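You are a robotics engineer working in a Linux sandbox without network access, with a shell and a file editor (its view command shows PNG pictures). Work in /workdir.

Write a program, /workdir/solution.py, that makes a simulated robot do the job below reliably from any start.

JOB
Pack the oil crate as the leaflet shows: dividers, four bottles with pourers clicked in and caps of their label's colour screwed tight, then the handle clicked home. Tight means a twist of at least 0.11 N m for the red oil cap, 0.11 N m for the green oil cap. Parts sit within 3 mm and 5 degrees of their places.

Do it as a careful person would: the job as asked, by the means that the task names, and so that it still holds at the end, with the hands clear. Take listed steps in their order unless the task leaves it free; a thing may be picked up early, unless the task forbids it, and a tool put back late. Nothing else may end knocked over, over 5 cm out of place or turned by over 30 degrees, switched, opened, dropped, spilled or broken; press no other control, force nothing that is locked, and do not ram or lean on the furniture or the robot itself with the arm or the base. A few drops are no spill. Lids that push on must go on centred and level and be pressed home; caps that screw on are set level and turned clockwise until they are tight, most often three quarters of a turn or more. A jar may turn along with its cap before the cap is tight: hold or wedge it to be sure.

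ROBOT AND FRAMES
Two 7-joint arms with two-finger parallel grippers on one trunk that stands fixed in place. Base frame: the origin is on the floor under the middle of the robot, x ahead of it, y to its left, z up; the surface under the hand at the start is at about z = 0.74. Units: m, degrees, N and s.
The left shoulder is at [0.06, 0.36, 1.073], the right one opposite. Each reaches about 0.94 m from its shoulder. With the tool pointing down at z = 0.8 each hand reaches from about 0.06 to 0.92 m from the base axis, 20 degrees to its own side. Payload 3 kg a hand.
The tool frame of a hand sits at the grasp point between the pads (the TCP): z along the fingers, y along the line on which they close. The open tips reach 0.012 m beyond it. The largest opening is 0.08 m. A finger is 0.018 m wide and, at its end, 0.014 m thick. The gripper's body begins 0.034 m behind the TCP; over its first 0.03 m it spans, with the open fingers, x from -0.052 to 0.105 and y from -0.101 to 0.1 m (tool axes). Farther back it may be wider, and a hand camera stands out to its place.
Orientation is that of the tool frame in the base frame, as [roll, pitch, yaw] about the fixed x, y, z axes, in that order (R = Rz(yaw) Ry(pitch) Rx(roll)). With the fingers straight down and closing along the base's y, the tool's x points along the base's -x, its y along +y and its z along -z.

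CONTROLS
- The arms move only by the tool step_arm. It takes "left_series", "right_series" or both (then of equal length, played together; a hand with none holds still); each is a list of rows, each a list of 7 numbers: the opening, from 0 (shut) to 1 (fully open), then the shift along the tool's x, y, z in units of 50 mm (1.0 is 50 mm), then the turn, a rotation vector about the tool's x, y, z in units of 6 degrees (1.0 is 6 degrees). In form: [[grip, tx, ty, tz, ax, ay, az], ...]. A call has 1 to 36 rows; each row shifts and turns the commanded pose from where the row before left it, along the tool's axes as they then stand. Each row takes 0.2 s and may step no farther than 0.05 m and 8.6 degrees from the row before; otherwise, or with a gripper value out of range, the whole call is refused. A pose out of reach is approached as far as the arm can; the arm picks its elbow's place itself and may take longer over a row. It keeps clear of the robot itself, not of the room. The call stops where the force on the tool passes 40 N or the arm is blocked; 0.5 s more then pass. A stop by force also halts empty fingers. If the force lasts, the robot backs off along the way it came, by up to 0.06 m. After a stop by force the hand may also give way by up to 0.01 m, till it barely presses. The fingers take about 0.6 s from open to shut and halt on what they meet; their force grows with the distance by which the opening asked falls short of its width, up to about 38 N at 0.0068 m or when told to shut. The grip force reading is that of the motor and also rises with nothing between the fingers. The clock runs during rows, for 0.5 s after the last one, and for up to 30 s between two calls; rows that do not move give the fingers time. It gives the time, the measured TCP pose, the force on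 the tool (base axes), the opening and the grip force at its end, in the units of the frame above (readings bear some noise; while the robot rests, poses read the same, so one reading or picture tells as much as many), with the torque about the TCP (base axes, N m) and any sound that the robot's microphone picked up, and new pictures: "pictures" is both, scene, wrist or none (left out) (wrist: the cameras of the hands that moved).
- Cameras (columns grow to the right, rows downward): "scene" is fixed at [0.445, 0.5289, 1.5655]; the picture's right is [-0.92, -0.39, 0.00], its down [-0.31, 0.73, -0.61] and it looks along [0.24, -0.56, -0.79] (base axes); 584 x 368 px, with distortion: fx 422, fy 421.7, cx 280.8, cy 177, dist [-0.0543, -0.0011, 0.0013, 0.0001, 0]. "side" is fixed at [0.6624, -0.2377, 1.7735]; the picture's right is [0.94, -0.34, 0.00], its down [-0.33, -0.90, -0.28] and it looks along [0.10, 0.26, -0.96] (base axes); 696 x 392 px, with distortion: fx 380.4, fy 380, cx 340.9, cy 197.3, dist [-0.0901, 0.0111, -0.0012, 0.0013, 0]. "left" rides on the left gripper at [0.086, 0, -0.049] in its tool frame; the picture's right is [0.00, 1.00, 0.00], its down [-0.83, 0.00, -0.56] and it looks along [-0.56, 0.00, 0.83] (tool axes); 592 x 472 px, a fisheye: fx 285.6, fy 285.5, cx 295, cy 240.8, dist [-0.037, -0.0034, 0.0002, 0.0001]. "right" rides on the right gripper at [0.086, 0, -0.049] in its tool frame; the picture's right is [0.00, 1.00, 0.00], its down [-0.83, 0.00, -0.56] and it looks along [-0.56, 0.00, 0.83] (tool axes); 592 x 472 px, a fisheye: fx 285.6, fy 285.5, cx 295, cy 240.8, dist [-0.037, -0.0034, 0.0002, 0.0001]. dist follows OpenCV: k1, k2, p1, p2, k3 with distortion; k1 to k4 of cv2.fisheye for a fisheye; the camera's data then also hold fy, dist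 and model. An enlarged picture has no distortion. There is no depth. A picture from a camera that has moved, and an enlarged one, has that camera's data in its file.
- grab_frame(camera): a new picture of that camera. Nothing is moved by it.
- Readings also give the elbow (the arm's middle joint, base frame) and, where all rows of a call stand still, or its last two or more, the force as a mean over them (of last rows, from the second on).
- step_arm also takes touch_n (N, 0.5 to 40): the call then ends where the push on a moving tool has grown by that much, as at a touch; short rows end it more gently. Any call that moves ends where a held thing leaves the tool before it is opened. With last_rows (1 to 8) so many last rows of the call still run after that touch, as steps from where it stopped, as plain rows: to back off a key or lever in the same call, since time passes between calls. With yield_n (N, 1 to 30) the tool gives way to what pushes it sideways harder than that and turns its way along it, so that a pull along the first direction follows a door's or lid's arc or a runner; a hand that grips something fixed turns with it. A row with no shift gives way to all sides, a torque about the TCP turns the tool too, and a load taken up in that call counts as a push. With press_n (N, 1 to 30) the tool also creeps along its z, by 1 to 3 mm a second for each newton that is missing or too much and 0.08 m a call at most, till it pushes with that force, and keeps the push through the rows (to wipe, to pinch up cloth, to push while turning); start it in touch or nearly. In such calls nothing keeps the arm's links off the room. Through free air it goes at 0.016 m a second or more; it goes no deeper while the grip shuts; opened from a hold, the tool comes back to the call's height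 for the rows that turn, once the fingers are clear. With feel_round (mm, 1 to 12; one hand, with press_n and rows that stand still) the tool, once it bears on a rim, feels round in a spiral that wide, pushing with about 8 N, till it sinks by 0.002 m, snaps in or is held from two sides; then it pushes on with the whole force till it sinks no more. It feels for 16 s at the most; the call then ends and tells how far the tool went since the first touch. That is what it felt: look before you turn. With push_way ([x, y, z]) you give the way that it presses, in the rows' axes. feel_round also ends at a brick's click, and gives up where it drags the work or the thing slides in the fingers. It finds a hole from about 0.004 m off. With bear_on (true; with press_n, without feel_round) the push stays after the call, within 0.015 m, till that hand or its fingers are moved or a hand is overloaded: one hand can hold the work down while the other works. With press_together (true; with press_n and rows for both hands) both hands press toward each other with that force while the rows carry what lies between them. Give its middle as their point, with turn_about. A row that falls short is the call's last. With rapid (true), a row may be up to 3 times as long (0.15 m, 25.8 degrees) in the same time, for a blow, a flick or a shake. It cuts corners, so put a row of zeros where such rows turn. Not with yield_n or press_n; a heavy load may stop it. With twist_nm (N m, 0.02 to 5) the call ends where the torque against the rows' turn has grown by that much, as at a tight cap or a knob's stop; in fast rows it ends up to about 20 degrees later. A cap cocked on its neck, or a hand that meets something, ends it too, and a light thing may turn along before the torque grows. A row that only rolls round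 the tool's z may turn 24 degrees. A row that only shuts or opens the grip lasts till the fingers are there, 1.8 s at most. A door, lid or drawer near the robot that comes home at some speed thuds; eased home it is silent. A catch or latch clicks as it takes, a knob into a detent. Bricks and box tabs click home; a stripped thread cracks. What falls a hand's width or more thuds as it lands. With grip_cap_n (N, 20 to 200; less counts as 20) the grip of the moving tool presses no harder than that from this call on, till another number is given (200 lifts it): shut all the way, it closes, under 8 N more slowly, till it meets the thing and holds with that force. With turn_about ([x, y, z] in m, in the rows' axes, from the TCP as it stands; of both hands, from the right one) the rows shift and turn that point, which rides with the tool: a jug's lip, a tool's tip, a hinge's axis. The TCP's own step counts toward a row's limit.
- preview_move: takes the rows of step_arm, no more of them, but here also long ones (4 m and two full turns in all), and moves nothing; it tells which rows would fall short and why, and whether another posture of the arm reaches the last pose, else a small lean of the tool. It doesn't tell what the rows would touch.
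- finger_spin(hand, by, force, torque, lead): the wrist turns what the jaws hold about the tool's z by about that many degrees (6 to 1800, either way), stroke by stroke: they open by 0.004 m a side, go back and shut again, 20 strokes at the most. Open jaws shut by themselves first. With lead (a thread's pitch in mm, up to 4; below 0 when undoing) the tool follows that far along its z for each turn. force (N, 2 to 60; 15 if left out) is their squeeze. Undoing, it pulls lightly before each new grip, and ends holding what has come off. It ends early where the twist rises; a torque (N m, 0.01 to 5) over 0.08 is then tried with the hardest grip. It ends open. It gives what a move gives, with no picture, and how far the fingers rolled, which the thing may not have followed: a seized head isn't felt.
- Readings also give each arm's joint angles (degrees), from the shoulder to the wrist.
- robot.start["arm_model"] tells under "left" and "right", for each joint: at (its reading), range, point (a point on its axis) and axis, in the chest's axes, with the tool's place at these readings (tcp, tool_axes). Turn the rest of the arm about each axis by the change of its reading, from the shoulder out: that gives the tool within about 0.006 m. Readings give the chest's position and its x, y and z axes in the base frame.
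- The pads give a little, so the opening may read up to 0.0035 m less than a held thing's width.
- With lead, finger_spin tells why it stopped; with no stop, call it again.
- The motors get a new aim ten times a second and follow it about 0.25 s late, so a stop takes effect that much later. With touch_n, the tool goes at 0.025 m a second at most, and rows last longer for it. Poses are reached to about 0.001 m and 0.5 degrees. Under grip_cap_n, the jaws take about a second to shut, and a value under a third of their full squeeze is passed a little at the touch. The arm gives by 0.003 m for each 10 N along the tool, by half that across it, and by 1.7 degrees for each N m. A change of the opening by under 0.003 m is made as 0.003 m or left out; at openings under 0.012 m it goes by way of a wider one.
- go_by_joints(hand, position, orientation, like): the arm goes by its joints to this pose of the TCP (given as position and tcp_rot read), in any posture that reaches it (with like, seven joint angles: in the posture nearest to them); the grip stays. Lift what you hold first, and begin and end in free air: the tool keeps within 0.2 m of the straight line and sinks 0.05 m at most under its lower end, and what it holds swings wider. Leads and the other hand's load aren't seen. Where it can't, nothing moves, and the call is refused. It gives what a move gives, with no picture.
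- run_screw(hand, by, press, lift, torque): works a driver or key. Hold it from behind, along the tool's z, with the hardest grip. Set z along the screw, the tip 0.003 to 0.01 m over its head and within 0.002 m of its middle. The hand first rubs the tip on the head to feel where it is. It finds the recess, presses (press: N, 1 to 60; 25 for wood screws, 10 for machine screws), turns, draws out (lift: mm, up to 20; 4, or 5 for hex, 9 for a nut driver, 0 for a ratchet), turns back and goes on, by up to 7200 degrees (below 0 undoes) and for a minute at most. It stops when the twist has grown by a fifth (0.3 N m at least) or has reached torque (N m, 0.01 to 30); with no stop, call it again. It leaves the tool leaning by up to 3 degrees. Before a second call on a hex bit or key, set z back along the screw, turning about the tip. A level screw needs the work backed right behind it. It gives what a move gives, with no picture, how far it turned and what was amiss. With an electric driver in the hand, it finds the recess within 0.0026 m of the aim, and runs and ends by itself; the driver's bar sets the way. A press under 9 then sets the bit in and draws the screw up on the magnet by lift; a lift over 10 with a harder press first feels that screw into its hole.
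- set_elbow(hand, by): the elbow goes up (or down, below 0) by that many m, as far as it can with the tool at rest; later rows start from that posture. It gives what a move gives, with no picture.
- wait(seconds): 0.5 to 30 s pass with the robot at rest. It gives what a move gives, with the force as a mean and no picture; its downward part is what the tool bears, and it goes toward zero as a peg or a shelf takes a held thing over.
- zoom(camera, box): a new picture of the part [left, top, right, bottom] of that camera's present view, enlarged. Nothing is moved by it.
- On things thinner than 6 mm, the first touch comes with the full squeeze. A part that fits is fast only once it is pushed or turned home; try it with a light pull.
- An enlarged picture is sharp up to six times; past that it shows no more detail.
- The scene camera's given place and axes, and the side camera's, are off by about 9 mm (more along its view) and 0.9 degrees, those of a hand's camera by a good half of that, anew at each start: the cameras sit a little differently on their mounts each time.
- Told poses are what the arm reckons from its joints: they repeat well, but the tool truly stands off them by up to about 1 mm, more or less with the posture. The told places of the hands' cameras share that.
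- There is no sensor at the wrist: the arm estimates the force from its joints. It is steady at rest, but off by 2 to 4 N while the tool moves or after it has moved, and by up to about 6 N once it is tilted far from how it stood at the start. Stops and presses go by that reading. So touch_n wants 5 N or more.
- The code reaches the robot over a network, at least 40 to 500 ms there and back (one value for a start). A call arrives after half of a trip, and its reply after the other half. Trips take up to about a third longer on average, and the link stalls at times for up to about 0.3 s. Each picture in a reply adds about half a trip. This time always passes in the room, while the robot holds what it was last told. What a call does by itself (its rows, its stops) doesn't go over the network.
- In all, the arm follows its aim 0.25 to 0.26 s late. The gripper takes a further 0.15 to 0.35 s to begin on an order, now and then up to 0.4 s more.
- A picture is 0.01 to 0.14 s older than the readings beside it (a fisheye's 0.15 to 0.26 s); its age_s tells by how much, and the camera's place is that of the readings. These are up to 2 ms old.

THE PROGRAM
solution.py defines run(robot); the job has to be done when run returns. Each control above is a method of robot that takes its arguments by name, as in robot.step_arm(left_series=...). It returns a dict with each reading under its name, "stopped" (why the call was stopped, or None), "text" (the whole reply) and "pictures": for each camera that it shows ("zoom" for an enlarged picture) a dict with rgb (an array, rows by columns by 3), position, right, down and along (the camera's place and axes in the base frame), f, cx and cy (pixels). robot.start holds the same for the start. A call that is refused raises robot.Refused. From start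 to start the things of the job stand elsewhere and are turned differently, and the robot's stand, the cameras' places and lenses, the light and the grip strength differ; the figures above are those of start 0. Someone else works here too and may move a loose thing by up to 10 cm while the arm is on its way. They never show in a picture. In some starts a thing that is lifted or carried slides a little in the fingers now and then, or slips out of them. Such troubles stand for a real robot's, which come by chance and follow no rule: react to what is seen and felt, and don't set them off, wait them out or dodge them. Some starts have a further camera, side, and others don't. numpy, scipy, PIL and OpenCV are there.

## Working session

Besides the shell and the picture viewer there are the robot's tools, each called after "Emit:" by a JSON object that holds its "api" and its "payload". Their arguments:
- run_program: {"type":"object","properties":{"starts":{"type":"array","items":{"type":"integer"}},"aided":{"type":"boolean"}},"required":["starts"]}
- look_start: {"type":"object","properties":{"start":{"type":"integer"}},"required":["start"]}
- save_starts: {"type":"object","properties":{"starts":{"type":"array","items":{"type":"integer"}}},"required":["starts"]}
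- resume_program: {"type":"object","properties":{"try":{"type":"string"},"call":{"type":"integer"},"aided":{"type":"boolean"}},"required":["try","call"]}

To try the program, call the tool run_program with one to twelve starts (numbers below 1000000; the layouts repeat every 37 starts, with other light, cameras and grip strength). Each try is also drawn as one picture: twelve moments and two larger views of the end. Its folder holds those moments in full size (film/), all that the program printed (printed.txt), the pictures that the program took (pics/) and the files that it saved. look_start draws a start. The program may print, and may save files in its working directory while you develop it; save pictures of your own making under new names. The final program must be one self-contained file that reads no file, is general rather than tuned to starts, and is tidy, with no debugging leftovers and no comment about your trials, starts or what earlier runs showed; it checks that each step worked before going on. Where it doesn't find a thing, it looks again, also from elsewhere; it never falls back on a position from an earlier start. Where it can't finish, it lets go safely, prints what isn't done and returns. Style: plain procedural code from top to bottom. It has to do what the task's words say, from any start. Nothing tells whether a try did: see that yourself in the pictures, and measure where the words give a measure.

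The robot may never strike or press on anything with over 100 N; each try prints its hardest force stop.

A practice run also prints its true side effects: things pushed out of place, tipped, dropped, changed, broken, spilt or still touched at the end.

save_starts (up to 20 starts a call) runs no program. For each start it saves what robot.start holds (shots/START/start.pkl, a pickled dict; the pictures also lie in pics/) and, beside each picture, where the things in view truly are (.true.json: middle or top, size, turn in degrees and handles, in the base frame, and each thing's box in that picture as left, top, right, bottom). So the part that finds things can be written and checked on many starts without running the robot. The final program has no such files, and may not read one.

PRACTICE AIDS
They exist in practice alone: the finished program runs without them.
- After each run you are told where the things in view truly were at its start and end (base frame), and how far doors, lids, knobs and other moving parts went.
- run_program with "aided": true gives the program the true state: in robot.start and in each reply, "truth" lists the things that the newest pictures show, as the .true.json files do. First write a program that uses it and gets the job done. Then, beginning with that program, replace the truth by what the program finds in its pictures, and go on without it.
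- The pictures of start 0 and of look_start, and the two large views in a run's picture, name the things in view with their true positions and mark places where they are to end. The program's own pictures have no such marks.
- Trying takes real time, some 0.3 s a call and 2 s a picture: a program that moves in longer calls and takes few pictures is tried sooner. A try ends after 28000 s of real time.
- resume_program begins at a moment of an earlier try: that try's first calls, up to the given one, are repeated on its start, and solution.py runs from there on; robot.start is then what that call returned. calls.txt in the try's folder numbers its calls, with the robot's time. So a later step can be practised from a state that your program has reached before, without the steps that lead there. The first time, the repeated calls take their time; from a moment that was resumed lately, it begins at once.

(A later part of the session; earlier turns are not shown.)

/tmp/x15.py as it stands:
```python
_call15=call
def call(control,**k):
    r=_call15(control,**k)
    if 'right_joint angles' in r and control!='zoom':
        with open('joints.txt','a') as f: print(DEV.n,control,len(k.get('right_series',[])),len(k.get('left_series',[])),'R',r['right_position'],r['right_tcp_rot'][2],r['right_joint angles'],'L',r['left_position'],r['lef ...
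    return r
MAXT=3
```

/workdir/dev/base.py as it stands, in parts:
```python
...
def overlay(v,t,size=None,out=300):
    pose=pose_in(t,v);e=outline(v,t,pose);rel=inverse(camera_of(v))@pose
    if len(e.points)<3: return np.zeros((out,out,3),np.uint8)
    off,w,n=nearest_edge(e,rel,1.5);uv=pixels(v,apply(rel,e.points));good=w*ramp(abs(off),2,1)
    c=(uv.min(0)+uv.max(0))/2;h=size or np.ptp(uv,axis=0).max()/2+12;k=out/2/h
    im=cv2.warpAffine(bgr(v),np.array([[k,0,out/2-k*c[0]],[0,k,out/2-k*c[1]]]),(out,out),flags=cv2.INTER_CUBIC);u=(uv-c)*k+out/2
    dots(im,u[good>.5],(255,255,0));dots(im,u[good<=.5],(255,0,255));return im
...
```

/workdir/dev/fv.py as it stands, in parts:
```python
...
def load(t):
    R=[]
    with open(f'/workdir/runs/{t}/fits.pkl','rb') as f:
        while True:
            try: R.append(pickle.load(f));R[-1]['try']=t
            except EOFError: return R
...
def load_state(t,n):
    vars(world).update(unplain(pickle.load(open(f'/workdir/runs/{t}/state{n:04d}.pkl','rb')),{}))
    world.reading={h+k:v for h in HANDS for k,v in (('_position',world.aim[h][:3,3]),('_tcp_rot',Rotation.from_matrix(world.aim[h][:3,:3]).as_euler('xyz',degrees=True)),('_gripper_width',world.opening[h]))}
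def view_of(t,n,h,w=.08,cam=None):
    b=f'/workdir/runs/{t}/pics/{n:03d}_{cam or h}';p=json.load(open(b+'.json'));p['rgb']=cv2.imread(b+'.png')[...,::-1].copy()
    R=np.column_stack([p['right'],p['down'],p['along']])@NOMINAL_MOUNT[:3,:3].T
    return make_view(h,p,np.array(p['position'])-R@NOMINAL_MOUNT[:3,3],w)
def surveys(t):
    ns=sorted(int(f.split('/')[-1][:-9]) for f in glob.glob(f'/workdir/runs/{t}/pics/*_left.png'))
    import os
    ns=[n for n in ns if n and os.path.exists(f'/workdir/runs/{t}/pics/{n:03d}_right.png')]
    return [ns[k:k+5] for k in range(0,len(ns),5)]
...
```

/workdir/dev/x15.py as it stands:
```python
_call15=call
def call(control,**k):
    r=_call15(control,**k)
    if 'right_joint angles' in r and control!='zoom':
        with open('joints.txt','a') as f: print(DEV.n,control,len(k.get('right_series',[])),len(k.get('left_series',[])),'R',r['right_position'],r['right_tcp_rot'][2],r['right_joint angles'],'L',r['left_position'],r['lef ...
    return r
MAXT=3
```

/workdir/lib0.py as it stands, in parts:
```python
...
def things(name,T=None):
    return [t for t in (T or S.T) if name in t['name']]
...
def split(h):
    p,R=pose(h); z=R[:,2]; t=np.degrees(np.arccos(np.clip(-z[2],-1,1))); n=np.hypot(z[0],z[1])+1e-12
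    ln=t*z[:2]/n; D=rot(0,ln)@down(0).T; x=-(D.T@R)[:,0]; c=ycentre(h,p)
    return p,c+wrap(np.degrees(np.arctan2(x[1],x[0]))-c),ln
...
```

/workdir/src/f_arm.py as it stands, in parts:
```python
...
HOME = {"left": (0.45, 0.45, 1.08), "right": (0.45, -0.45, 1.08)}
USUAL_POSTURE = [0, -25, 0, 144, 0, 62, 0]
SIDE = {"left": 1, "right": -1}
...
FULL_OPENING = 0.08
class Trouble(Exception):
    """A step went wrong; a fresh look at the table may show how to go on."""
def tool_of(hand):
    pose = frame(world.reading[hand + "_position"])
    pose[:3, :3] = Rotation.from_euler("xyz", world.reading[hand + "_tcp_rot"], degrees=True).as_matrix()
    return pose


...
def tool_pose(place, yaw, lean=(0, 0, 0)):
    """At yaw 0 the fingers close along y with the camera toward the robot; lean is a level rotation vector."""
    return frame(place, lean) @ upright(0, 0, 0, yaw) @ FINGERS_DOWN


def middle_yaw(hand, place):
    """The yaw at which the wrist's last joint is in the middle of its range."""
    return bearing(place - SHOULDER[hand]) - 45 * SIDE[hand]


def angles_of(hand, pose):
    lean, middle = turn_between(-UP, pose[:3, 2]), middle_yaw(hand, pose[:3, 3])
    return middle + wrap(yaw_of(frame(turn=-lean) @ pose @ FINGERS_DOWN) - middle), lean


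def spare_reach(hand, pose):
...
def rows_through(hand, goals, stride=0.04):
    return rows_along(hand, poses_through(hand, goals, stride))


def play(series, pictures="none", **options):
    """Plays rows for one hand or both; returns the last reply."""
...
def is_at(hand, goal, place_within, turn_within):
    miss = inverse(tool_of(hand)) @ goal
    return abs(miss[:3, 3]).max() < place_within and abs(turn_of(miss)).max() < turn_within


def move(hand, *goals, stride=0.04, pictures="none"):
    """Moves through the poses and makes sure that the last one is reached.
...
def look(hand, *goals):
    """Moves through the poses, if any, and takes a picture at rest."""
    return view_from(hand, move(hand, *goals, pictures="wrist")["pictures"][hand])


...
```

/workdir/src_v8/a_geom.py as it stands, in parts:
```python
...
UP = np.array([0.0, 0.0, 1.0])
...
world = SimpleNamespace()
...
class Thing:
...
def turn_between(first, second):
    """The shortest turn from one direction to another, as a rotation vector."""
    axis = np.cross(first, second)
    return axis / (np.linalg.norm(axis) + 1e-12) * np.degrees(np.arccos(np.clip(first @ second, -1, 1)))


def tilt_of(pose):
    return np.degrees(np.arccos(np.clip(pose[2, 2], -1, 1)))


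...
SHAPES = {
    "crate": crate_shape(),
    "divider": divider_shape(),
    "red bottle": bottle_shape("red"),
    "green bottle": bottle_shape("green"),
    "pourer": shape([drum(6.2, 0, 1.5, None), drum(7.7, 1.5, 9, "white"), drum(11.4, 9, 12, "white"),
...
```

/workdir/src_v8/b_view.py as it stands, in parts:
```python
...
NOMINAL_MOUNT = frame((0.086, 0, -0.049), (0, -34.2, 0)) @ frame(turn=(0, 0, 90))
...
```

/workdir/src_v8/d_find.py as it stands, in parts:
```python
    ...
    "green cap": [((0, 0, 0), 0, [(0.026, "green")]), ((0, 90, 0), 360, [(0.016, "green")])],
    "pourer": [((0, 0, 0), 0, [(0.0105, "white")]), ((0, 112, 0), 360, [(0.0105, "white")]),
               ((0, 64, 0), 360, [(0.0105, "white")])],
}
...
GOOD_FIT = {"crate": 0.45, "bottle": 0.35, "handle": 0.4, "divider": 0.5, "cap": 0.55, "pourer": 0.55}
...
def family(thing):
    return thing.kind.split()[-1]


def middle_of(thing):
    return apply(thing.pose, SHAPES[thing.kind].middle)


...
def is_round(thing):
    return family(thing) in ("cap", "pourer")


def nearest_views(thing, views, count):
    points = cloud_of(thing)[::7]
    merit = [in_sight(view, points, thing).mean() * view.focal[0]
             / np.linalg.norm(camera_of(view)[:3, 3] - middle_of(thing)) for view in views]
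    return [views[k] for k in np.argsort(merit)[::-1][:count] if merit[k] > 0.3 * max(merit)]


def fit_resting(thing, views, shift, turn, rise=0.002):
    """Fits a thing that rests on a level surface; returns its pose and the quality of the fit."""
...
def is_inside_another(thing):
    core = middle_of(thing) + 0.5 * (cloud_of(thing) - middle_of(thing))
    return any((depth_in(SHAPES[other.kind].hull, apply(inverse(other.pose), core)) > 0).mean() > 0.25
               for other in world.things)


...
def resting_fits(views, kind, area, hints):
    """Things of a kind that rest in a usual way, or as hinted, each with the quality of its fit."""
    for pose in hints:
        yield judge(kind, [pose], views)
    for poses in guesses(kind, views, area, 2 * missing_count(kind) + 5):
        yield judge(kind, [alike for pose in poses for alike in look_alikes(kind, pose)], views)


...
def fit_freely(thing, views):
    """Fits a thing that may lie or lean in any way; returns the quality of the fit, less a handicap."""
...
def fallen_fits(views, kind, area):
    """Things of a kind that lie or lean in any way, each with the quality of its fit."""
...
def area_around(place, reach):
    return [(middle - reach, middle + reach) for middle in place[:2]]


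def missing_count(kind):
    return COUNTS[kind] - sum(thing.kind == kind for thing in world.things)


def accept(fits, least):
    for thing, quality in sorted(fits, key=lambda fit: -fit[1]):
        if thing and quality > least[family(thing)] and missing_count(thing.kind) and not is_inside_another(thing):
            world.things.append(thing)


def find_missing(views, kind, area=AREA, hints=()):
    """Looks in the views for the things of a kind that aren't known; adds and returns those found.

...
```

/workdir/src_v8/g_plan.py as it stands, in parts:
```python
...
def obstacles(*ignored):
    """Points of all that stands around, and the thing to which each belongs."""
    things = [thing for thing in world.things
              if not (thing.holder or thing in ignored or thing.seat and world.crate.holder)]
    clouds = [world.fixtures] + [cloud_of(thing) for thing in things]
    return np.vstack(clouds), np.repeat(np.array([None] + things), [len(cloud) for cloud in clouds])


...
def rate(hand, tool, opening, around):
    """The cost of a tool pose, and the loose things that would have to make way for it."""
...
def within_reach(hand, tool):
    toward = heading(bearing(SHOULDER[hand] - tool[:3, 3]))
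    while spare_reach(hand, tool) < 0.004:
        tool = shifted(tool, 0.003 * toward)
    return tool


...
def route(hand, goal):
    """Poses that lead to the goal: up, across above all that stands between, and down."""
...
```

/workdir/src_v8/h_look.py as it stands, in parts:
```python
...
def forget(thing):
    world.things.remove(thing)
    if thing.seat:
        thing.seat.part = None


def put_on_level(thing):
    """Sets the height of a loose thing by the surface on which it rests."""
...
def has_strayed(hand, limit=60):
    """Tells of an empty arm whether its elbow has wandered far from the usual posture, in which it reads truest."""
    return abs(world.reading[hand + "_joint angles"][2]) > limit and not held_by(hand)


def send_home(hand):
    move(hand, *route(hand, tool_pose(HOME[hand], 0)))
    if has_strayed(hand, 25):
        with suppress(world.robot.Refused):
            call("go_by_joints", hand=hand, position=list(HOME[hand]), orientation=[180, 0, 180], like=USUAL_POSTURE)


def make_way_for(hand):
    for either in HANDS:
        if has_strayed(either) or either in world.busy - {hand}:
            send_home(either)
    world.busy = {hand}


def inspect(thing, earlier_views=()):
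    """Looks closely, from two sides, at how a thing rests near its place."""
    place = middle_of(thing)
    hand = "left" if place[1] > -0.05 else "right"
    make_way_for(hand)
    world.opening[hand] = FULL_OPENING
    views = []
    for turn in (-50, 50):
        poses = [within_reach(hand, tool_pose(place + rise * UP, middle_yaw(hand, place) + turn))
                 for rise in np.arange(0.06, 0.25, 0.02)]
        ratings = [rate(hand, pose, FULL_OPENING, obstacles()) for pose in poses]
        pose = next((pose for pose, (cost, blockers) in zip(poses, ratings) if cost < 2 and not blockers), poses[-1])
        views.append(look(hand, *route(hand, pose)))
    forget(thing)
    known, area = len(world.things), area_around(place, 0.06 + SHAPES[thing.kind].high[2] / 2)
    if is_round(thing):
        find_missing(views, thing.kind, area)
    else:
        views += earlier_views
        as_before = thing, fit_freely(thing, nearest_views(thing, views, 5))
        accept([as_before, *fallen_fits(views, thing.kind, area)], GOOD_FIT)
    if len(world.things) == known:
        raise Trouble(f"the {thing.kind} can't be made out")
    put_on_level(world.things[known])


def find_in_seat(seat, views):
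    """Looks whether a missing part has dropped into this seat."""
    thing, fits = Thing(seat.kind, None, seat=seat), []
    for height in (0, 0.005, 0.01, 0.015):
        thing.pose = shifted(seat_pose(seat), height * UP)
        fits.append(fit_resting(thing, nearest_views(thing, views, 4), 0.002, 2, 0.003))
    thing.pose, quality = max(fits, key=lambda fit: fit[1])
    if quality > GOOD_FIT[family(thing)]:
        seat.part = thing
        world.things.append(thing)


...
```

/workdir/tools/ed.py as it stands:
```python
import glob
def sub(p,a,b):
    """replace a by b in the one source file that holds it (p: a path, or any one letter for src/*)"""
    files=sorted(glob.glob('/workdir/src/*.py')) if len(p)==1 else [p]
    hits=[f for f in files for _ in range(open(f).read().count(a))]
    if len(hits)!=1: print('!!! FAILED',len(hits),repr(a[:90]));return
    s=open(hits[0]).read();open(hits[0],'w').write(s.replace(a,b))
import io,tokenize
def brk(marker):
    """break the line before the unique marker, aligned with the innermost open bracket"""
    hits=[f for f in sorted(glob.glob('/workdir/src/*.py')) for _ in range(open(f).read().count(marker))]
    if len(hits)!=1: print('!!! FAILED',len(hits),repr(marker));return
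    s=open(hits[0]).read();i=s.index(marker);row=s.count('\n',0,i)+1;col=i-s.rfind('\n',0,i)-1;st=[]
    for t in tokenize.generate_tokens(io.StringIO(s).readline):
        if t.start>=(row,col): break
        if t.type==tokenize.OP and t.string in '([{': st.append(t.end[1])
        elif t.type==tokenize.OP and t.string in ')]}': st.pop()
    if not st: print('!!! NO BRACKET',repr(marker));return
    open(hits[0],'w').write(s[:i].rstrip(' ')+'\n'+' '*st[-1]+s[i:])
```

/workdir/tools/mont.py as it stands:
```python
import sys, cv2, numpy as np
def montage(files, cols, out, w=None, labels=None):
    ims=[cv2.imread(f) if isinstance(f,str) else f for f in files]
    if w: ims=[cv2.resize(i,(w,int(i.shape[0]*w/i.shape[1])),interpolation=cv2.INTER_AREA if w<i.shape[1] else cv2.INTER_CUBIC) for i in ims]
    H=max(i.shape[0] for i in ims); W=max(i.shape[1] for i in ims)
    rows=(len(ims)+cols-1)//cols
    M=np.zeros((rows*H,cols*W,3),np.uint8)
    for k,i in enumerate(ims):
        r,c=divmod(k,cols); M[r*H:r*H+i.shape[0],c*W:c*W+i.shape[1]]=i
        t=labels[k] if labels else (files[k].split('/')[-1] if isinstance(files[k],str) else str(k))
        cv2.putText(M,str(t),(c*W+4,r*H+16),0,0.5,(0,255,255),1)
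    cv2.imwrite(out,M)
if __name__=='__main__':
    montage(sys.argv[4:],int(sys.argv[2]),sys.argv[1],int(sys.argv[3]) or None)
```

View /workdir/runs/063_start173/film.png

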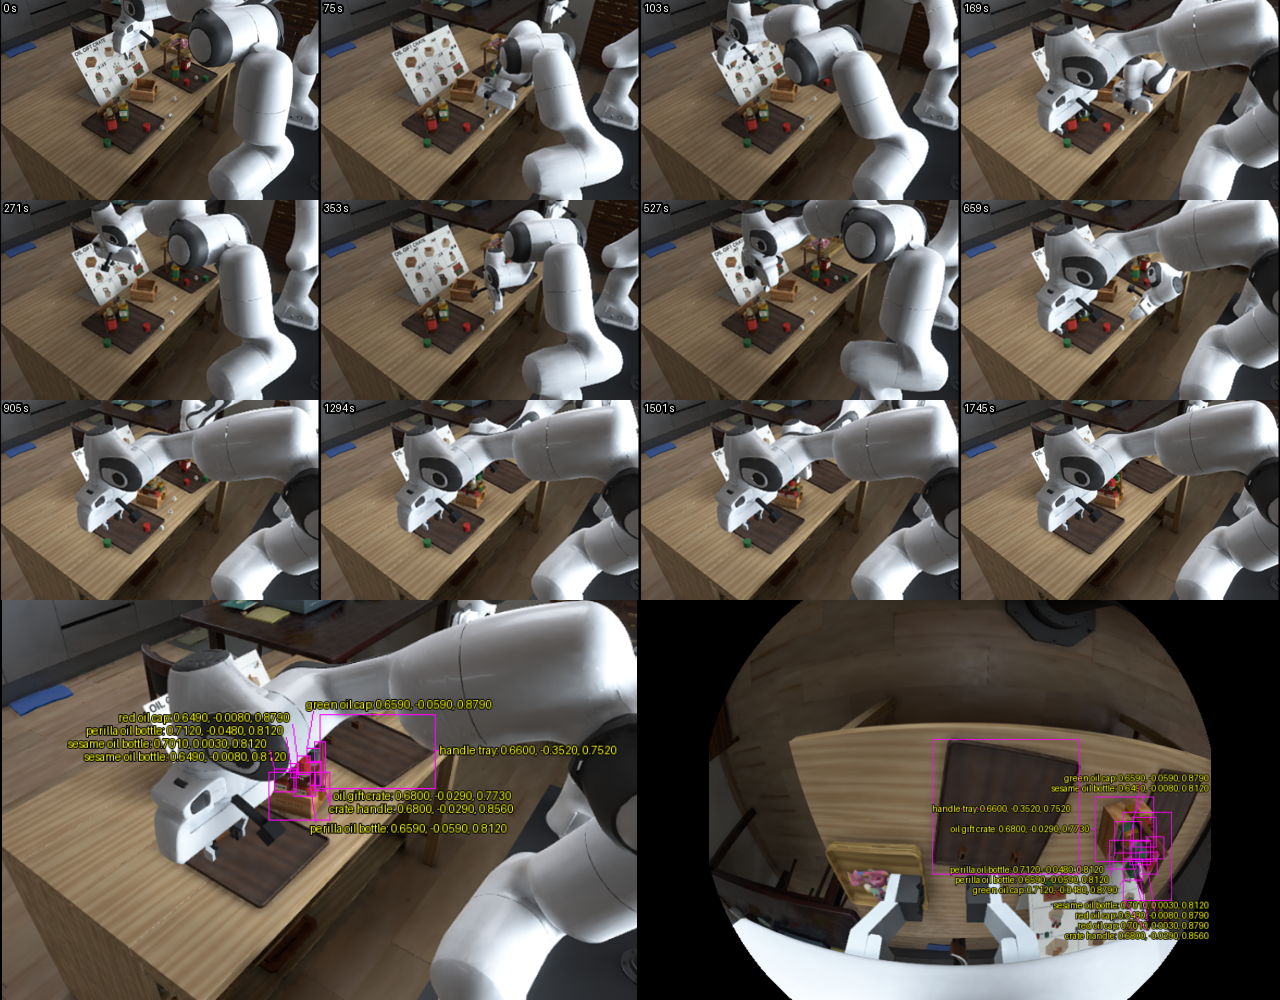

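```bash
cd /workdir/dev; export OMP_NUM_THREADS=1; cat base.py; python - <<'EOF'
from fv import *
t='063_start173'
print(surveys(t))
import json,glob
for f in sorted(glob.glob(f'/workdir/runs/{t}/pics/*.json')):
    n=int(f.split('/')[-1][:3]);p=json.load(open(f))
    if 'true' in f or not 185<n<380: continue
    if n in sum(surveys(t),[]): continue
    R=np.column_stack([p['right'],p['down'],p['along']])@NOMINAL_MOUNT[:3,:3].T
    print(f.split('/')[-1][:-5],(np.array(p['position'])-R@NOMINAL_MOUNT[:3,3]).round(3),end='; ')
EOF
```

```text
import sys,pickle,time,glob
sys.path.insert(0,'/workdir/tools')
from mont import montage
for f in sorted(glob.glob('/workdir/src/[a-z]_*.py')): exec(compile(open(f).read(),f,'exec'))
np.set_printoptions(linewidth=200,suppress=True,precision=3)
SS=[0,1,2,3,4,6,7,8,9,10,11,12]
_mv=make_view
def make_view(h,p,*a):
    v=_mv(h,p,*a);v.rgb=p['rgb'];return v
def kind_of(t):
    n=t['name']
    if 'divider' in n: return 'divider'
    return {'oil gift crate':'crate','sesame oil bottle':'red bottle','perilla oil bottle':'green bottle','oil pourer':'pourer','red oil cap':'red cap','green oil cap':'green cap','crate handle':'handle'}[n]
def true_things(T):
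    out={}
    for t in T:
        k=kind_of(t);out[k,tuple(t['centre'])]=SimpleNamespace(kind=k,pose=upright(*t['centre'][:2],t['foot_top_z'][0],t['yaw']),tilt=t['tilt'],packed=False,centre=np.array(t['centre']),state='loose',holder=None)
        if k=='divider' and t['tilt']>170: o=out[k,tuple(t['centre'])];o.pose=o.pose@resting(k,(180,0,0))
    return list(out.values())
def survey_set(s):
    d=pickle.load(open(f'/workdir/runs/014_start{s}/survey.pkl','rb'))
    return [make_view(v[0],v[1],v[2],.08) for v in d['views']],true_things(d['truth'][-16:] if 0 else d['truth']),d
def bgr(v,g=.8): return (255*(v.rgb[...,::-1]/255.)**g).astype(np.uint8).copy()
def dots(im,uv,col=(255,0,255),r=14):
    for u in uv:
        if abs(u).max()<2000: cv2.circle(im,(int(u[0]*16),int(u[1]*16)),r,col,-1,cv2.LINE_AA,4)
    return im
def quick_setup(s,views):
    MS=pickle.load(open('/workdir/dev/ms.pkl','rb'));world.mount={};world.wood={}
    G=grid(np.arange(.58,.9,.01),np.arange(-.5,.45,.01),[.74])
    for h in HANDS:
        m=MS[s,h];M=frame(turn=np.degrees(m[3:]))@NOMINAL_MOUNT;M[:3,3]=NOMINAL_MOUNT[:3,3]+m[:3];world.mount[h]=M
        c=np.vstack([sample(v.image,project(v,G))[in_picture(v,project(v,G))&~behind_hand(v,G)] for v in views if v.hand==h]);k=(c[:,0]>4.65)&(c[:,2]>.12)&(c[:,2]<.5)&(c[:,1]>0)&(c[:,1]<.3);world.wood[h]=np.median(c[k],0)

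def calib(views,T=None):
    world.mount={h:NOMINAL_MOUNT.copy() for h in HANDS};world.wood={h:np.zeros(3,np.float32) for h in HANDS};world.things=[];q=[]
    for h in HANDS:
        vs=[v for v in views if v.hand==h];q.append(calibrate_on_fingers(h,vs));measure_wood(h,vs)
    return q
def overlay(v,t,size=None,out=300):
    pose=pose_in(t,v);e=outline(v,t,pose);rel=inverse(camera_of(v))@pose
    if len(e.points)<3: return np.zeros((out,out,3),np.uint8)
    off,w,n=nearest_edge(e,rel,1.5);uv=pixels(v,apply(rel,e.points));good=w*ramp(abs(off),2,1)
    c=(uv.min(0)+uv.max(0))/2;h=size or np.ptp(uv,axis=0).max()/2+12;k=out/2/h
    im=cv2.warpAffine(bgr(v),np.array([[k,0,out/2-k*c[0]],[0,k,out/2-k*c[1]]]),(out,out),flags=cv2.INTER_CUBIC);u=(uv-c)*k+out/2
    dots(im,u[good>.5],(255,255,0));dots(im,u[good<=.5],(255,0,255));return im
def full_calib(views):
    q=calib(views);c=[judge('crate',p,views) for p in guesses('crate',views,AREA,1)][0][0];world.crate=c;world.things=[c]
    for h in HANDS: calibrate_on_crate(h,[v for v in views if v.hand==h])
    c.pose,_=fit_resting(c,nearest_views(c,views,4),0,2)
[[3, 4, 6, 7, 9], [32, 34, 35, 37, 38], [71, 72, 73, 75, 76], [85, 86, 87, 88, 90], [99, 100, 101, 102, 103], [111, 113, 114, 115, 116], [125, 126, 127, 128, 129], [136, 138, 139, 140, 141], [142, 144, 145, 146, 147], [155, 156, 158, 159, 160]]
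186_left [ 0.527 -0.003  0.814]; 187_left [ 0.527 -0.003  0.814]; 188_left [ 0.67  -0.047  0.838]; 194_left [ 0.612 -0.021  0.809]; 198_left [ 0.612 -0.021  0.843]; 200_left [0.687 0.167 0.904]; 205_left [0.577 0.246 0.877]; 206_zoom [0.577 0.246 0.877]; 211_left [0.577 0.246 0.91 ]; 212_left [0.745 0.185 0.831]; 218_left [ 0.671 -0.037  0.882]; 219_left [ 0.671 -0.036  0.873]; 227_left [ 0.671 -0.036  0.839]; 228_left [ 0.671 -0.036  0.884]; 229_left [0.789 0.156 0.832]; 236_left [ 0.676 -0.063  0.883]; 237_left [ 0.678 -0.064  0.873]; 245_left [ 0.677 -0.064  0.84 ]; 246_left [ 0.677 -0.063  0.885]; 247_left [0.576 0.245 0.905]; 252_left [ 0.704 -0.058  0.954]; 253_left [ 0.704 -0.058  0.94 ]; 254_zoom [ 0.704 -0.058  0.94 ]; 264_left [ 0.703 -0.058  0.913]; 265_zoom [ 0.703 -0.058  0.913]; 266_left [0.681 0.257 0.904]; 274_left [ 0.641 -0.015  1.025]; 275_left [ 0.64  -0.014  0.94 ]; 276_zoom [ 0.64  -0.014  0.94 ]; 286_left [ 0.639 -0.014  0.913]; 287_zoom [ 0.639 -0.014  0.913]; 290_right [ 0.676 -0.262  0.906]; 296_right [ 0.652 -0.069  1.025]; 297_right [ 0.653 -0.068  0.94 ]; 298_zoom [ 0.653 -0.068  0.94 ]; 307_right [ 0.653 -0.068  0.913]; 308_zoom [ 0.653 -0.068  0.913]; 309_right [ 0.676 -0.374  0.905]; 315_right [ 0.694 -0.004  1.026]; 316_right [ 0.695 -0.005  0.94 ]; 317_zoom [ 0.695 -0.005  0.94 ]; 325_right [ 0.695 -0.004  0.913]; 326_zoom [ 0.695 -0.004  0.913]; 327_right [ 0.576 -0.336  0.81 ]; 328_zoom [ 0.576 -0.336  0.81 ]; 333_right [ 0.706 -0.057  0.93 ]; 334_right [ 0.707 -0.057  0.923]; 335_zoom [ 0.707 -0.057  0.923]; 346_right [ 0.707 -0.057  0.936]; 347_zoom [ 0.707 -0.057  0.936]; 348_right [ 0.531 -0.006  0.805]; 349_zoom [ 0.531 -0.006  0.805]; 354_right [ 0.653 -0.068  0.946]; 355_right [ 0.653 -0.067  0.923]; 356_zoom [ 0.653 -0.067  0.923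]; 366_right [ 0.656 -0.065  0.936]; 367_zoom [ 0.656 -0.065  0.936]; 368_right [0.504 0.112 0.806]; 370_zoom [0.504 0.111 0.806]; 375_right [ 0.697 -0.004  0.946]; 376_right [ 0.695 -0.004  0.923]; 377_zoom [ 0.695 -0.004  0.923]; 
```

```bash
cd /workdir/dev; export OMP_NUM_THREADS=1; python - <<'EOF'
from fv import *
t='063_start173'
import json,glob
fs=[]
for f in sorted(glob.glob(f'/workdir/runs/{t}/pics/*.json')):
    n=int(f.split('/')[-1][:3]);p=json.load(open(f))
    if 'true' in f or not 9<n<186: continue
    if n in sum(surveys(t),[]): continue
    R=np.column_stack([p['right'],p['down'],p['along']])@NOMINAL_MOUNT[:3,:3].T
    print(f.split('/')[-1][:-5],(np.array(p['position'])-R@NOMINAL_MOUNT[:3,3]).round(3),end='; ')
EOF
```

```text
012_left [0.521 0.018 0.809]; 013_left [0.522 0.017 0.81 ]; 017_left [0.522 0.004 0.791]; 018_zoom [0.522 0.004 0.792]; 027_left [0.523 0.002 0.788]; 043_left [0.513 0.035 0.81 ]; 045_left [0.513 0.035 0.81 ]; 049_right [0.518 0.037 0.796]; 050_zoom [0.518 0.036 0.796]; 059_right [0.524 0.003 0.766]; 065_left [0.522 0.002 0.819]; 067_left [0.523 0.002 0.818]; 080_left [ 0.523 -0.005  0.811]; 081_left [ 0.523 -0.004  0.811]; 094_left [ 0.523 -0.005  0.811]; 095_left [ 0.524 -0.005  0.81 ]; 106_left [ 0.523 -0.005  0.811]; 108_left [ 0.524 -0.005  0.811]; 120_left [ 0.524 -0.005  0.81 ]; 121_left [ 0.524 -0.005  0.81 ]; 132_left [ 0.523 -0.005  0.81 ]; 133_left [ 0.523 -0.005  0.81 ]; 151_left [ 0.524 -0.003  0.811]; 152_left [ 0.524 -0.004  0.811]; 163_left [ 0.523 -0.005  0.81 ]; 165_left [ 0.524 -0.005  0.81 ]; 170_right [ 0.508 -0.006  0.789]; 171_zoom [ 0.508 -0.006  0.789]; 180_right [ 0.529 -0.003  0.768]; 
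```

```bash
cd /workdir; P=runs/063_start173/pics; python - <<'EOF'
import cv2,numpy as np
P='/workdir/runs/063_start173/pics/'
ims=[]
for n in ['012_left','013_left','043_left','045_left','065_left','067_left','080_left','081_left','094_left','095_left','163_left','165_left']:
    im=cv2.imread(P+n+'.png');im=(255*(im/255.)**.7).astype(np.uint8)[60:260,196:396];im=cv2.resize(im,(330,330),interpolation=cv2.INTER_CUBIC);cv2.putText(im,n,(5,15),0,.5,(0,255,255));ims.append(im)
cv2.imwrite('/workdir/view/a.png',np.vstack([np.hstack(ims[k:k+4]) for k in (0,4,8)]))
EOF
```

```text
(no output)
```

View /workdir/view/a.png

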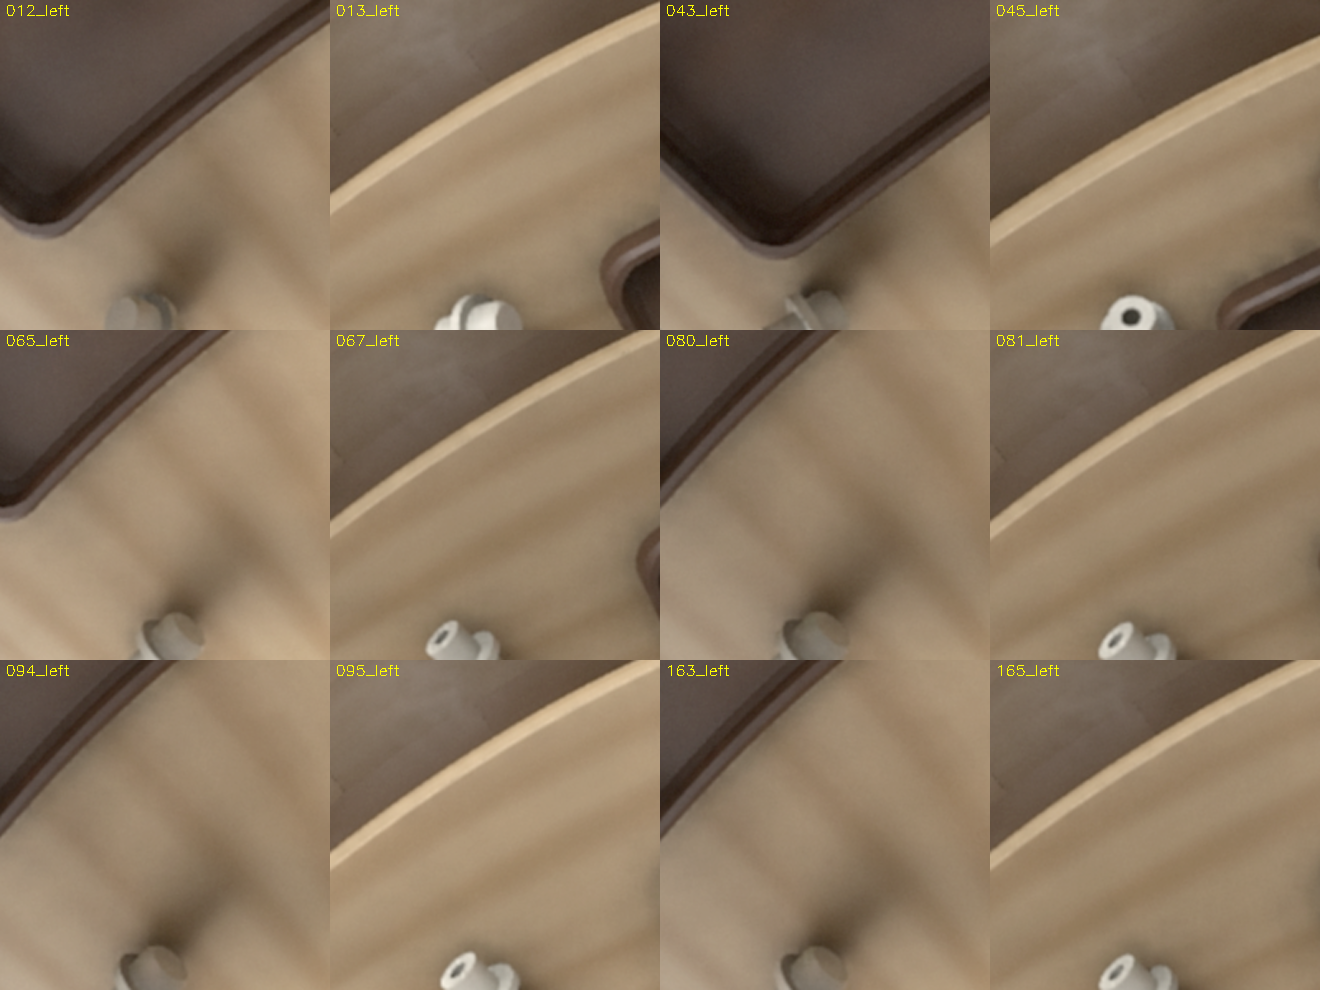

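```bash
cd /workdir/dev; export OMP_NUM_THREADS=1; ls ../runs/066_start173/state* | head -3; cat > t55.py <<'EOF'
from fv import *
t='063_start173'
n0=int(sorted(glob.glob('/workdir/runs/066_start173/state*'))[0][-8:-4])
ims=[]
for a,b in ((12,13),(43,45),(65,67),(80,81),(94,95),(106,108),(120,121),(132,133),(151,152),(163,165)):
    load_state('066_start173',n0)
    th=min([x for x in world.things if x.kind=='pourer'],key=lambda x:np.linalg.norm(middle_of(x)-(.523,.01,.75)));forget(th)
    vs=[view_of(t,a,'left'),view_of(t,b,'left')]
    area=area_around(vs[0].tool[:3,3],.07)
    fits=list(resting_fits(vs,'pourer',area,()));ff=list(fallen_fits(vs,'pourer',area))
    f=sorted([x for x in fits if x[0]],key=lambda f:-f[1])[:3];g=sorted(ff,key=lambda f:-f[1])[:2]
    print(a,[(round(q,2),round(tilt_of(x.pose)),middle_of(x).round(3).tolist()) for x,q in f],'|',[(round(q,2),round(tilt_of(x.pose))) for x,q in g],'single',[round(fit_resting(f[0][0],[v],0,0)[1],2) for v in vs])
    ims+=[overlay(v,f[0][0],None,200) for v in vs]
montage(ims,6,'/workdir/view/a.png',None,None)
EOF
timeout 500 python t55.py
```

```text
../runs/066_start173/state0010.pkl
../runs/066_start173/state0023.pkl
../runs/066_start173/state0036.pkl
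12 [(np.float64(0.6), 112, [0.522, 0.018, 0.75]), (np.float64(0.33), 112, [0.526, 0.018, 0.75]), (np.float64(0.32), 64, [0.524, 0.024, 0.751])] | [(np.float64(0.58), 112), (np.float64(0.33), 54)] single [np.float64(0.44), np.float64(0.76)]
43 [(np.float64(0.65), 64, [0.513, 0.037, 0.751]), (np.float64(0.32), 0, [0.518, 0.034, 0.752]), (np.float64(0.31), 64, [0.505, 0.035, 0.751])] | [(np.float64(0.63), 67), (np.float64(0.44), 118)] single [np.float64(0.59), np.float64(0.72)]
65 [(np.float64(0.41), 64, [0.523, -0.004, 0.751]), (np.float64(0.36), 112, [0.508, -0.007, 0.749]), (np.float64(0.24), 112, [0.532, 0.002, 0.751])] | [(np.float64(0.34), 171), (np.float64(0.27), 29)] single [np.float64(0.34), np.float64(0.49)]
80 [(np.float64(0.45), 64, [0.522, -0.004, 0.75]), (np.float64(0.39), 112, [0.53, -0.005, 0.751]), (np.float64(0.35), 112, [0.509, -0.005, 0.751])] | [(np.float64(0.31), 33), (np.float64(0.29), 149)] single [np.float64(0.27), np.float64(0.57)]
94 [(np.float64(0.51), 112, [0.523, -0.003, 0.751]), (np.float64(0.35), 112, [0.507, -0.006, 0.75]), (np.float64(0.33), 112, [0.527, -0.003, 0.751])] | [(np.float64(0.32), 145), (np.float64(0.29), 33)] single [np.float64(0.33), np.float64(0.43)]
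106 [(np.float64(0.41), 64, [0.522, -0.004, 0.751]), (np.float64(0.39), 112, [0.53, -0.005, 0.751]), (np.float64(0.33), 112, [0.508, -0.006, 0.75])] | [(np.float64(0.32), 144), (np.float64(0.29), 29)] single [np.float64(0.23), np.float64(0.55)]
120 [(np.float64(0.44), 112, [0.527, -0.004, 0.75]), (np.float64(0.39), 112, [0.523, -0.003, 0.751]), (np.float64(0.34), 112, [0.508, -0.004, 0.751])] | [(np.float64(0.29), 149), (np.float64(0.27), 29)] single [np.float64(0.13), np.float64(0.61)]
132 [(np.float64(0.44), 112, [0.523, -0.003, 0.751]), (np.float64(0.39), 112, [0.53, -0.005, 0.751]), (np.float64(0.34), 112, [0.509, -0.004, 0.751])] | [(np.float64(0.28), 153), (np.float64(0.28), 30)] single [np.float64(0.32), np.float64(0.39)]
151 [(np.float64(0.42), 64, [0.522, -0.003, 0.751]), (np.float64(0.39), 112, [0.529, -0.003, 0.75]), (np.float64(0.34), 112, [0.507, -0.006, 0.75])] | [(np.float64(0.3), 146), (np.float64(0.28), 33)] single [np.float64(0.23), np.float64(0.57)]
163 [(np.float64(0.44), 112, [0.523, -0.003, 0.751]), (np.float64(0.4), 112, [0.53, -0.005, 0.751]), (np.float64(0.34), 112, [0.509, -0.004, 0.751])] | [(np.float64(0.26), 144), (np.float64(0.23), 28)] single [np.float64(0.33), np.float64(0.39)]
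```

View /workdir/view/a.png

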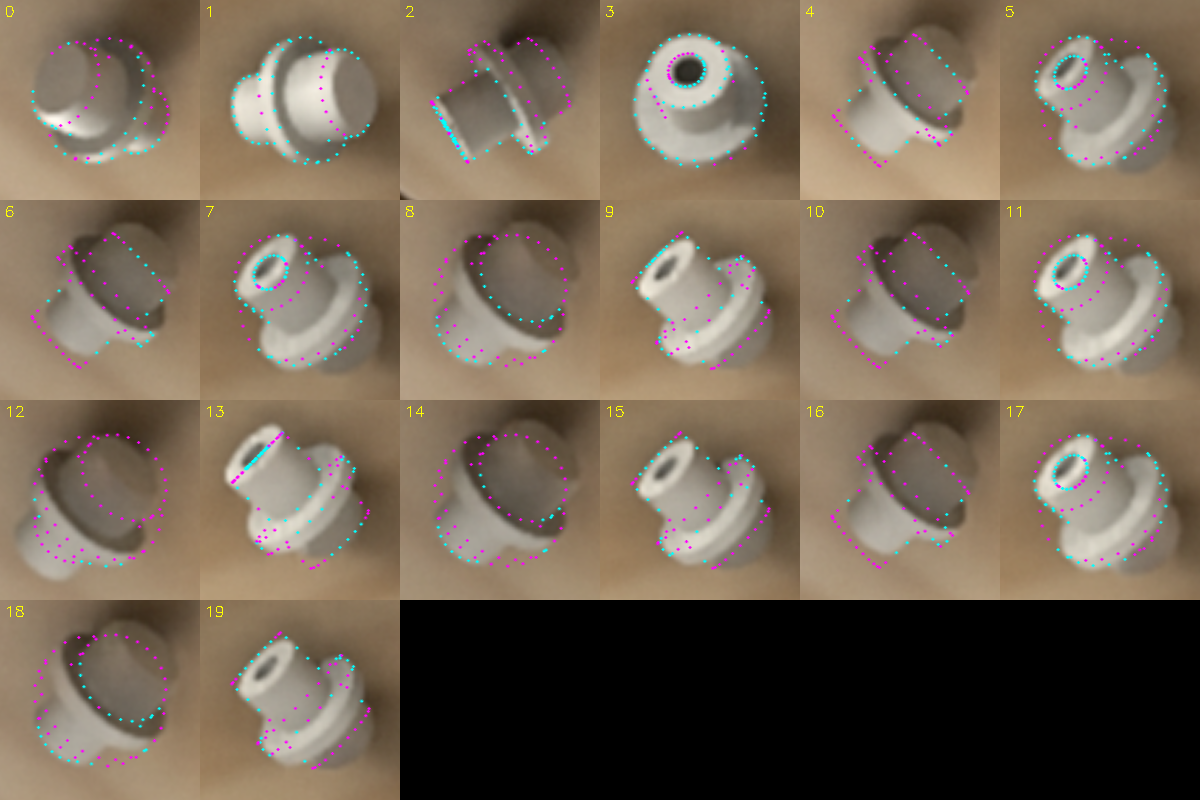

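```bash
cd /workdir/dev; export OMP_NUM_THREADS=1; sed -i "s/^t='063_start173'/t='063_start173';RESTS['pourer'].append(((0,90,0),360,[(0.0105,'white')]))/; s/;ff=list(fallen_fits(vs,'pourer',area))/;ff=[(y,fit_freely(y,vs)) for y in [Thing('pourer',x.pose) for x,q in sorted([x for x in fits if x[0]],key=lambda f:-f[1])[:2]]]/; s/round(q,2)/round(float(q),2)/g; s/round(fit_resting(f\[0\]\[0\],\[v\],0,0)\[1\],2)/round(float(fit_resting(f[0][0],[v],0,0)[1]),2)/" t55.py; timeout 500 python t55.py
```

```text
12 [(0.6, 112, [0.522, 0.018, 0.75]), (0.33, 112, [0.526, 0.018, 0.75]), (0.32, 64, [0.524, 0.024, 0.751])] | [(0.54, 112), (0.33, 121)] single [0.44, 0.76]
43 [(0.65, 64, [0.513, 0.037, 0.751]), (0.32, 0, [0.518, 0.034, 0.752]), (0.31, 90, [0.513, 0.03, 0.753])] | [(0.63, 67), (0.3, 2)] single [0.59, 0.72]
65 [(0.74, 90, [0.525, -0.003, 0.75]), (0.36, 112, [0.508, -0.007, 0.749]), (0.28, 90, [0.458, 0.056, 0.752])] | [(0.68, 89), (0.14, 119)] single [0.47, 0.91]
80 [(0.73, 90, [0.525, -0.003, 0.75]), (0.39, 112, [0.53, -0.005, 0.751]), (0.35, 112, [0.509, -0.005, 0.751])] | [(0.67, 89), (0.41, 110)] single [0.46, 0.89]
94 [(0.76, 90, [0.525, -0.003, 0.751]), (0.39, 90, [0.527, -0.004, 0.752]), (0.35, 90, [0.52, -0.009, 0.752])] | [(0.7, 89), (0.7, 89)] single [0.45, 0.93]
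106 [(0.74, 90, [0.525, -0.003, 0.75]), (0.39, 112, [0.53, -0.005, 0.751]), (0.33, 112, [0.508, -0.006, 0.75])] | [(0.69, 89), (0.43, 110)] single [0.44, 0.92]
120 [(0.74, 90, [0.525, -0.003, 0.75]), (0.44, 112, [0.527, -0.004, 0.75]), (0.34, 112, [0.508, -0.004, 0.751])] | [(0.68, 89), (0.36, 114)] single [0.45, 0.93]
132 [(0.75, 90, [0.525, -0.003, 0.75]), (0.39, 112, [0.53, -0.005, 0.751]), (0.34, 112, [0.509, -0.004, 0.751])] | [(0.68, 89), (0.41, 110)] single [0.46, 0.92]
151 [(0.72, 90, [0.525, -0.003, 0.751]), (0.39, 112, [0.529, -0.003, 0.75]), (0.34, 112, [0.507, -0.006, 0.75])] | [(0.66, 89), (0.4, 109)] single [0.45, 0.87]
163 [(0.74, 90, [0.525, -0.003, 0.751]), (0.4, 112, [0.53, -0.005, 0.751]), (0.34, 112, [0.509, -0.004, 0.751])] | [(0.68, 89), (0.4, 110)] single [0.45, 0.91]
```

View /workdir/view/a.png

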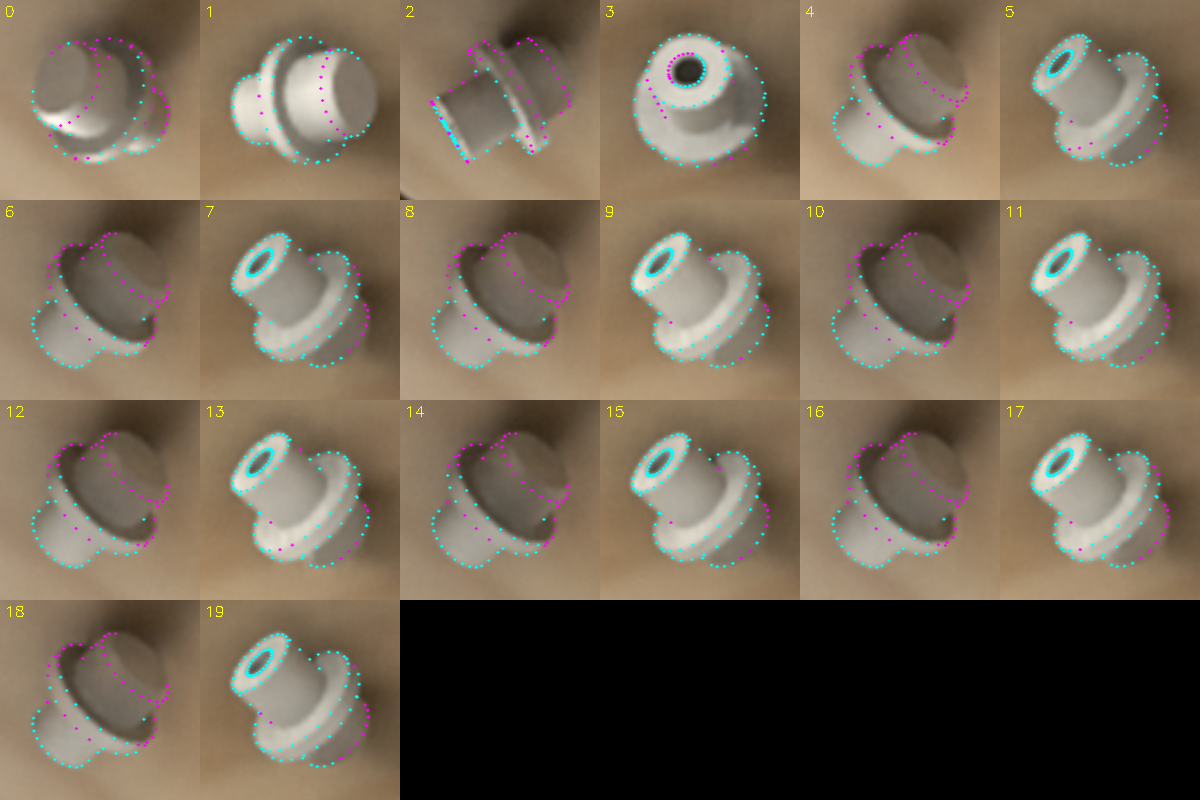

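```bash
cd /workdir; cp -r src src_v9; PYTHONPATH=tools python - <<'EOF'
from ed import sub
sub('f','''def angles_of(hand, pose):
    lean, middle = turn_between(-UP, pose[:3, 2]), middle_yaw(hand, pose[:3, 3])
    return''','''def angles_of(hand, pose):
    """Yaw and lean of a tool pose; a yaw opposite the middle one counts to the side to which the wrist is wound."""
    wound = SIDE[hand] * (world.reading[hand + "_joint angles"][6] + 45)
    lean, middle = turn_between(-UP, pose[:3, 2]), middle_yaw(hand, pose[:3, 3]) + 0.18 * wound
    return''')
sub('d','''    "pourer": [((0, 0, 0), 0, [(0.0105, "white")]), ((0, 112, 0), 360, [(0.0105, "white")]),
               ((0, 64, 0), 360, [(0.0105, "white")])],''','''    "pourer": [((0, tilt, 0), 360 * (tilt > 0), [(0.0105, "white")]) for tilt in (0, 64, 90, 112)],''')
sub('d','''def accept(fits, least):
    for thing, quality in sorted(fits, key=lambda fit: -fit[1]):
        if thing and quality > least[family(thing)] and missing_count(thing.kind) and not is_inside_another(thing):
            world.things.append(thing)
''','''def accept(fits, least):
    """Adds the best of the fits to the known things, as far as such things are missing; returns those added."""
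    known = len(world.things)
    for thing, quality in sorted(fits, key=lambda fit: -fit[1]):
        if thing and quality > least[family(thing)] and missing_count(thing.kind) and not is_inside_another(thing):
            world.things.append(thing)
    return world.things[known:]
''')
s=open('src/h_look.py').read()
a=s.index('def inspect(');b=s.index('def find_in_seat(')
s=s[:a]+'''def close_view(hand, place, turn):
    """A picture from as close over a place as there is room, with the wrist turned this far from its middle."""
    poses = [within_reach(hand, tool_pose(place + rise * UP, middle_yaw(hand, place) + turn))
             for rise in np.arange(0.06, 0.25, 0.02)]
    ratings = [rate(hand, pose, FULL_OPENING, obstacles()) for pose in poses]
    pose = next((pose for pose, (cost, blockers) in zip(poses, ratings) if cost < 2 and not blockers), poses[-1])
    return look(hand, *route(hand, pose))


def inspect(thing, earlier_views=()):
    """Looks closely at how a thing rests near its place: from two sides, then from others till it is made out."""
    place = middle_of(thing)
    hand, area = "left" if place[1] > -0.05 else "right", area_around(place, 0.06 + SHAPES[thing.kind].high[2] / 2)
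    make_way_for(hand)
    world.opening[hand] = FULL_OPENING
    for turns in ((-50, 50), (115, 15), (-15, -115)):
        views = [close_view(hand, place, turn) for turn in turns]
        forget(thing)
        if is_round(thing):
            found = find_missing(views, thing.kind, area)
        else:
            views += earlier_views
            same = Thing(thing.kind, thing.pose)
            fits = [(same, fit_freely(same, nearest_views(same, views, 5))), *fallen_fits(views, thing.kind, area)]
            found = accept(fits, GOOD_FIT)
        if found:
            put_on_level(found[0])
            return
        world.things.append(thing)
    forget(thing)
    raise Trouble(f"the {thing.kind} can't be made out")


'''+s[b:]
open('src/h_look.py','w').write(s)
sub('h','''    move(hand, *route(hand, tool_pose(HOME[hand], 0)))
    if has_strayed(hand, 25):
        with suppress(world.robot.Refused):
            call("go_by_joints", hand=hand, position=list(HOME[hand]), orientation=[180, 0, 180], like=USUAL_POSTURE)
''','''    home = tool_pose(HOME[hand], 0)
    play({hand: rows_through(hand, route(hand, home))})
    if has_strayed(hand, 25) and tool_of(hand)[2, 3] > 1.02:
        with suppress(world.robot.Refused):
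            call("go_by_joints", hand=hand, position=list(HOME[hand]), orientation=[180, 0, 180], like=USUAL_POSTURE)
    if not is_at(hand, home, 0.01, 5):
        move(hand, *route(hand, home))
''')
EOF
sed -i "s/('_gripper_width',world.opening\[h\]))}/('_gripper_width',world.opening[h]),('_joint angles',[0,0,0,0,0,0,-45]))}/" dev/fv.py; grep -n "_joint angles" dev/fv.py | cut -c1-60; grep -n "reading" dev/fz.py | cut -c1-200; ls runs/066_start165/state* | tail -4; python build.py dev resume=066_start165:379 dev/x15.py
```

```text
45:    world.reading={h+k:v for h in HANDS for k,v in (('_po
11:def sync(): world.reading={h+k:v for h in HANDS for k,v in (('_position',world.aim[h][:3,3]),('_tcp_rot',Rotation.from_matrix(world.aim[h][:3,:3]).as_euler('xyz',degrees=True)),('_gripper_width',.0
runs/066_start165/state0279.pkl
runs/066_start165/state0309.pkl
runs/066_start165/state0338.pkl
runs/066_start165/state0379.pkl
2554 lines
```

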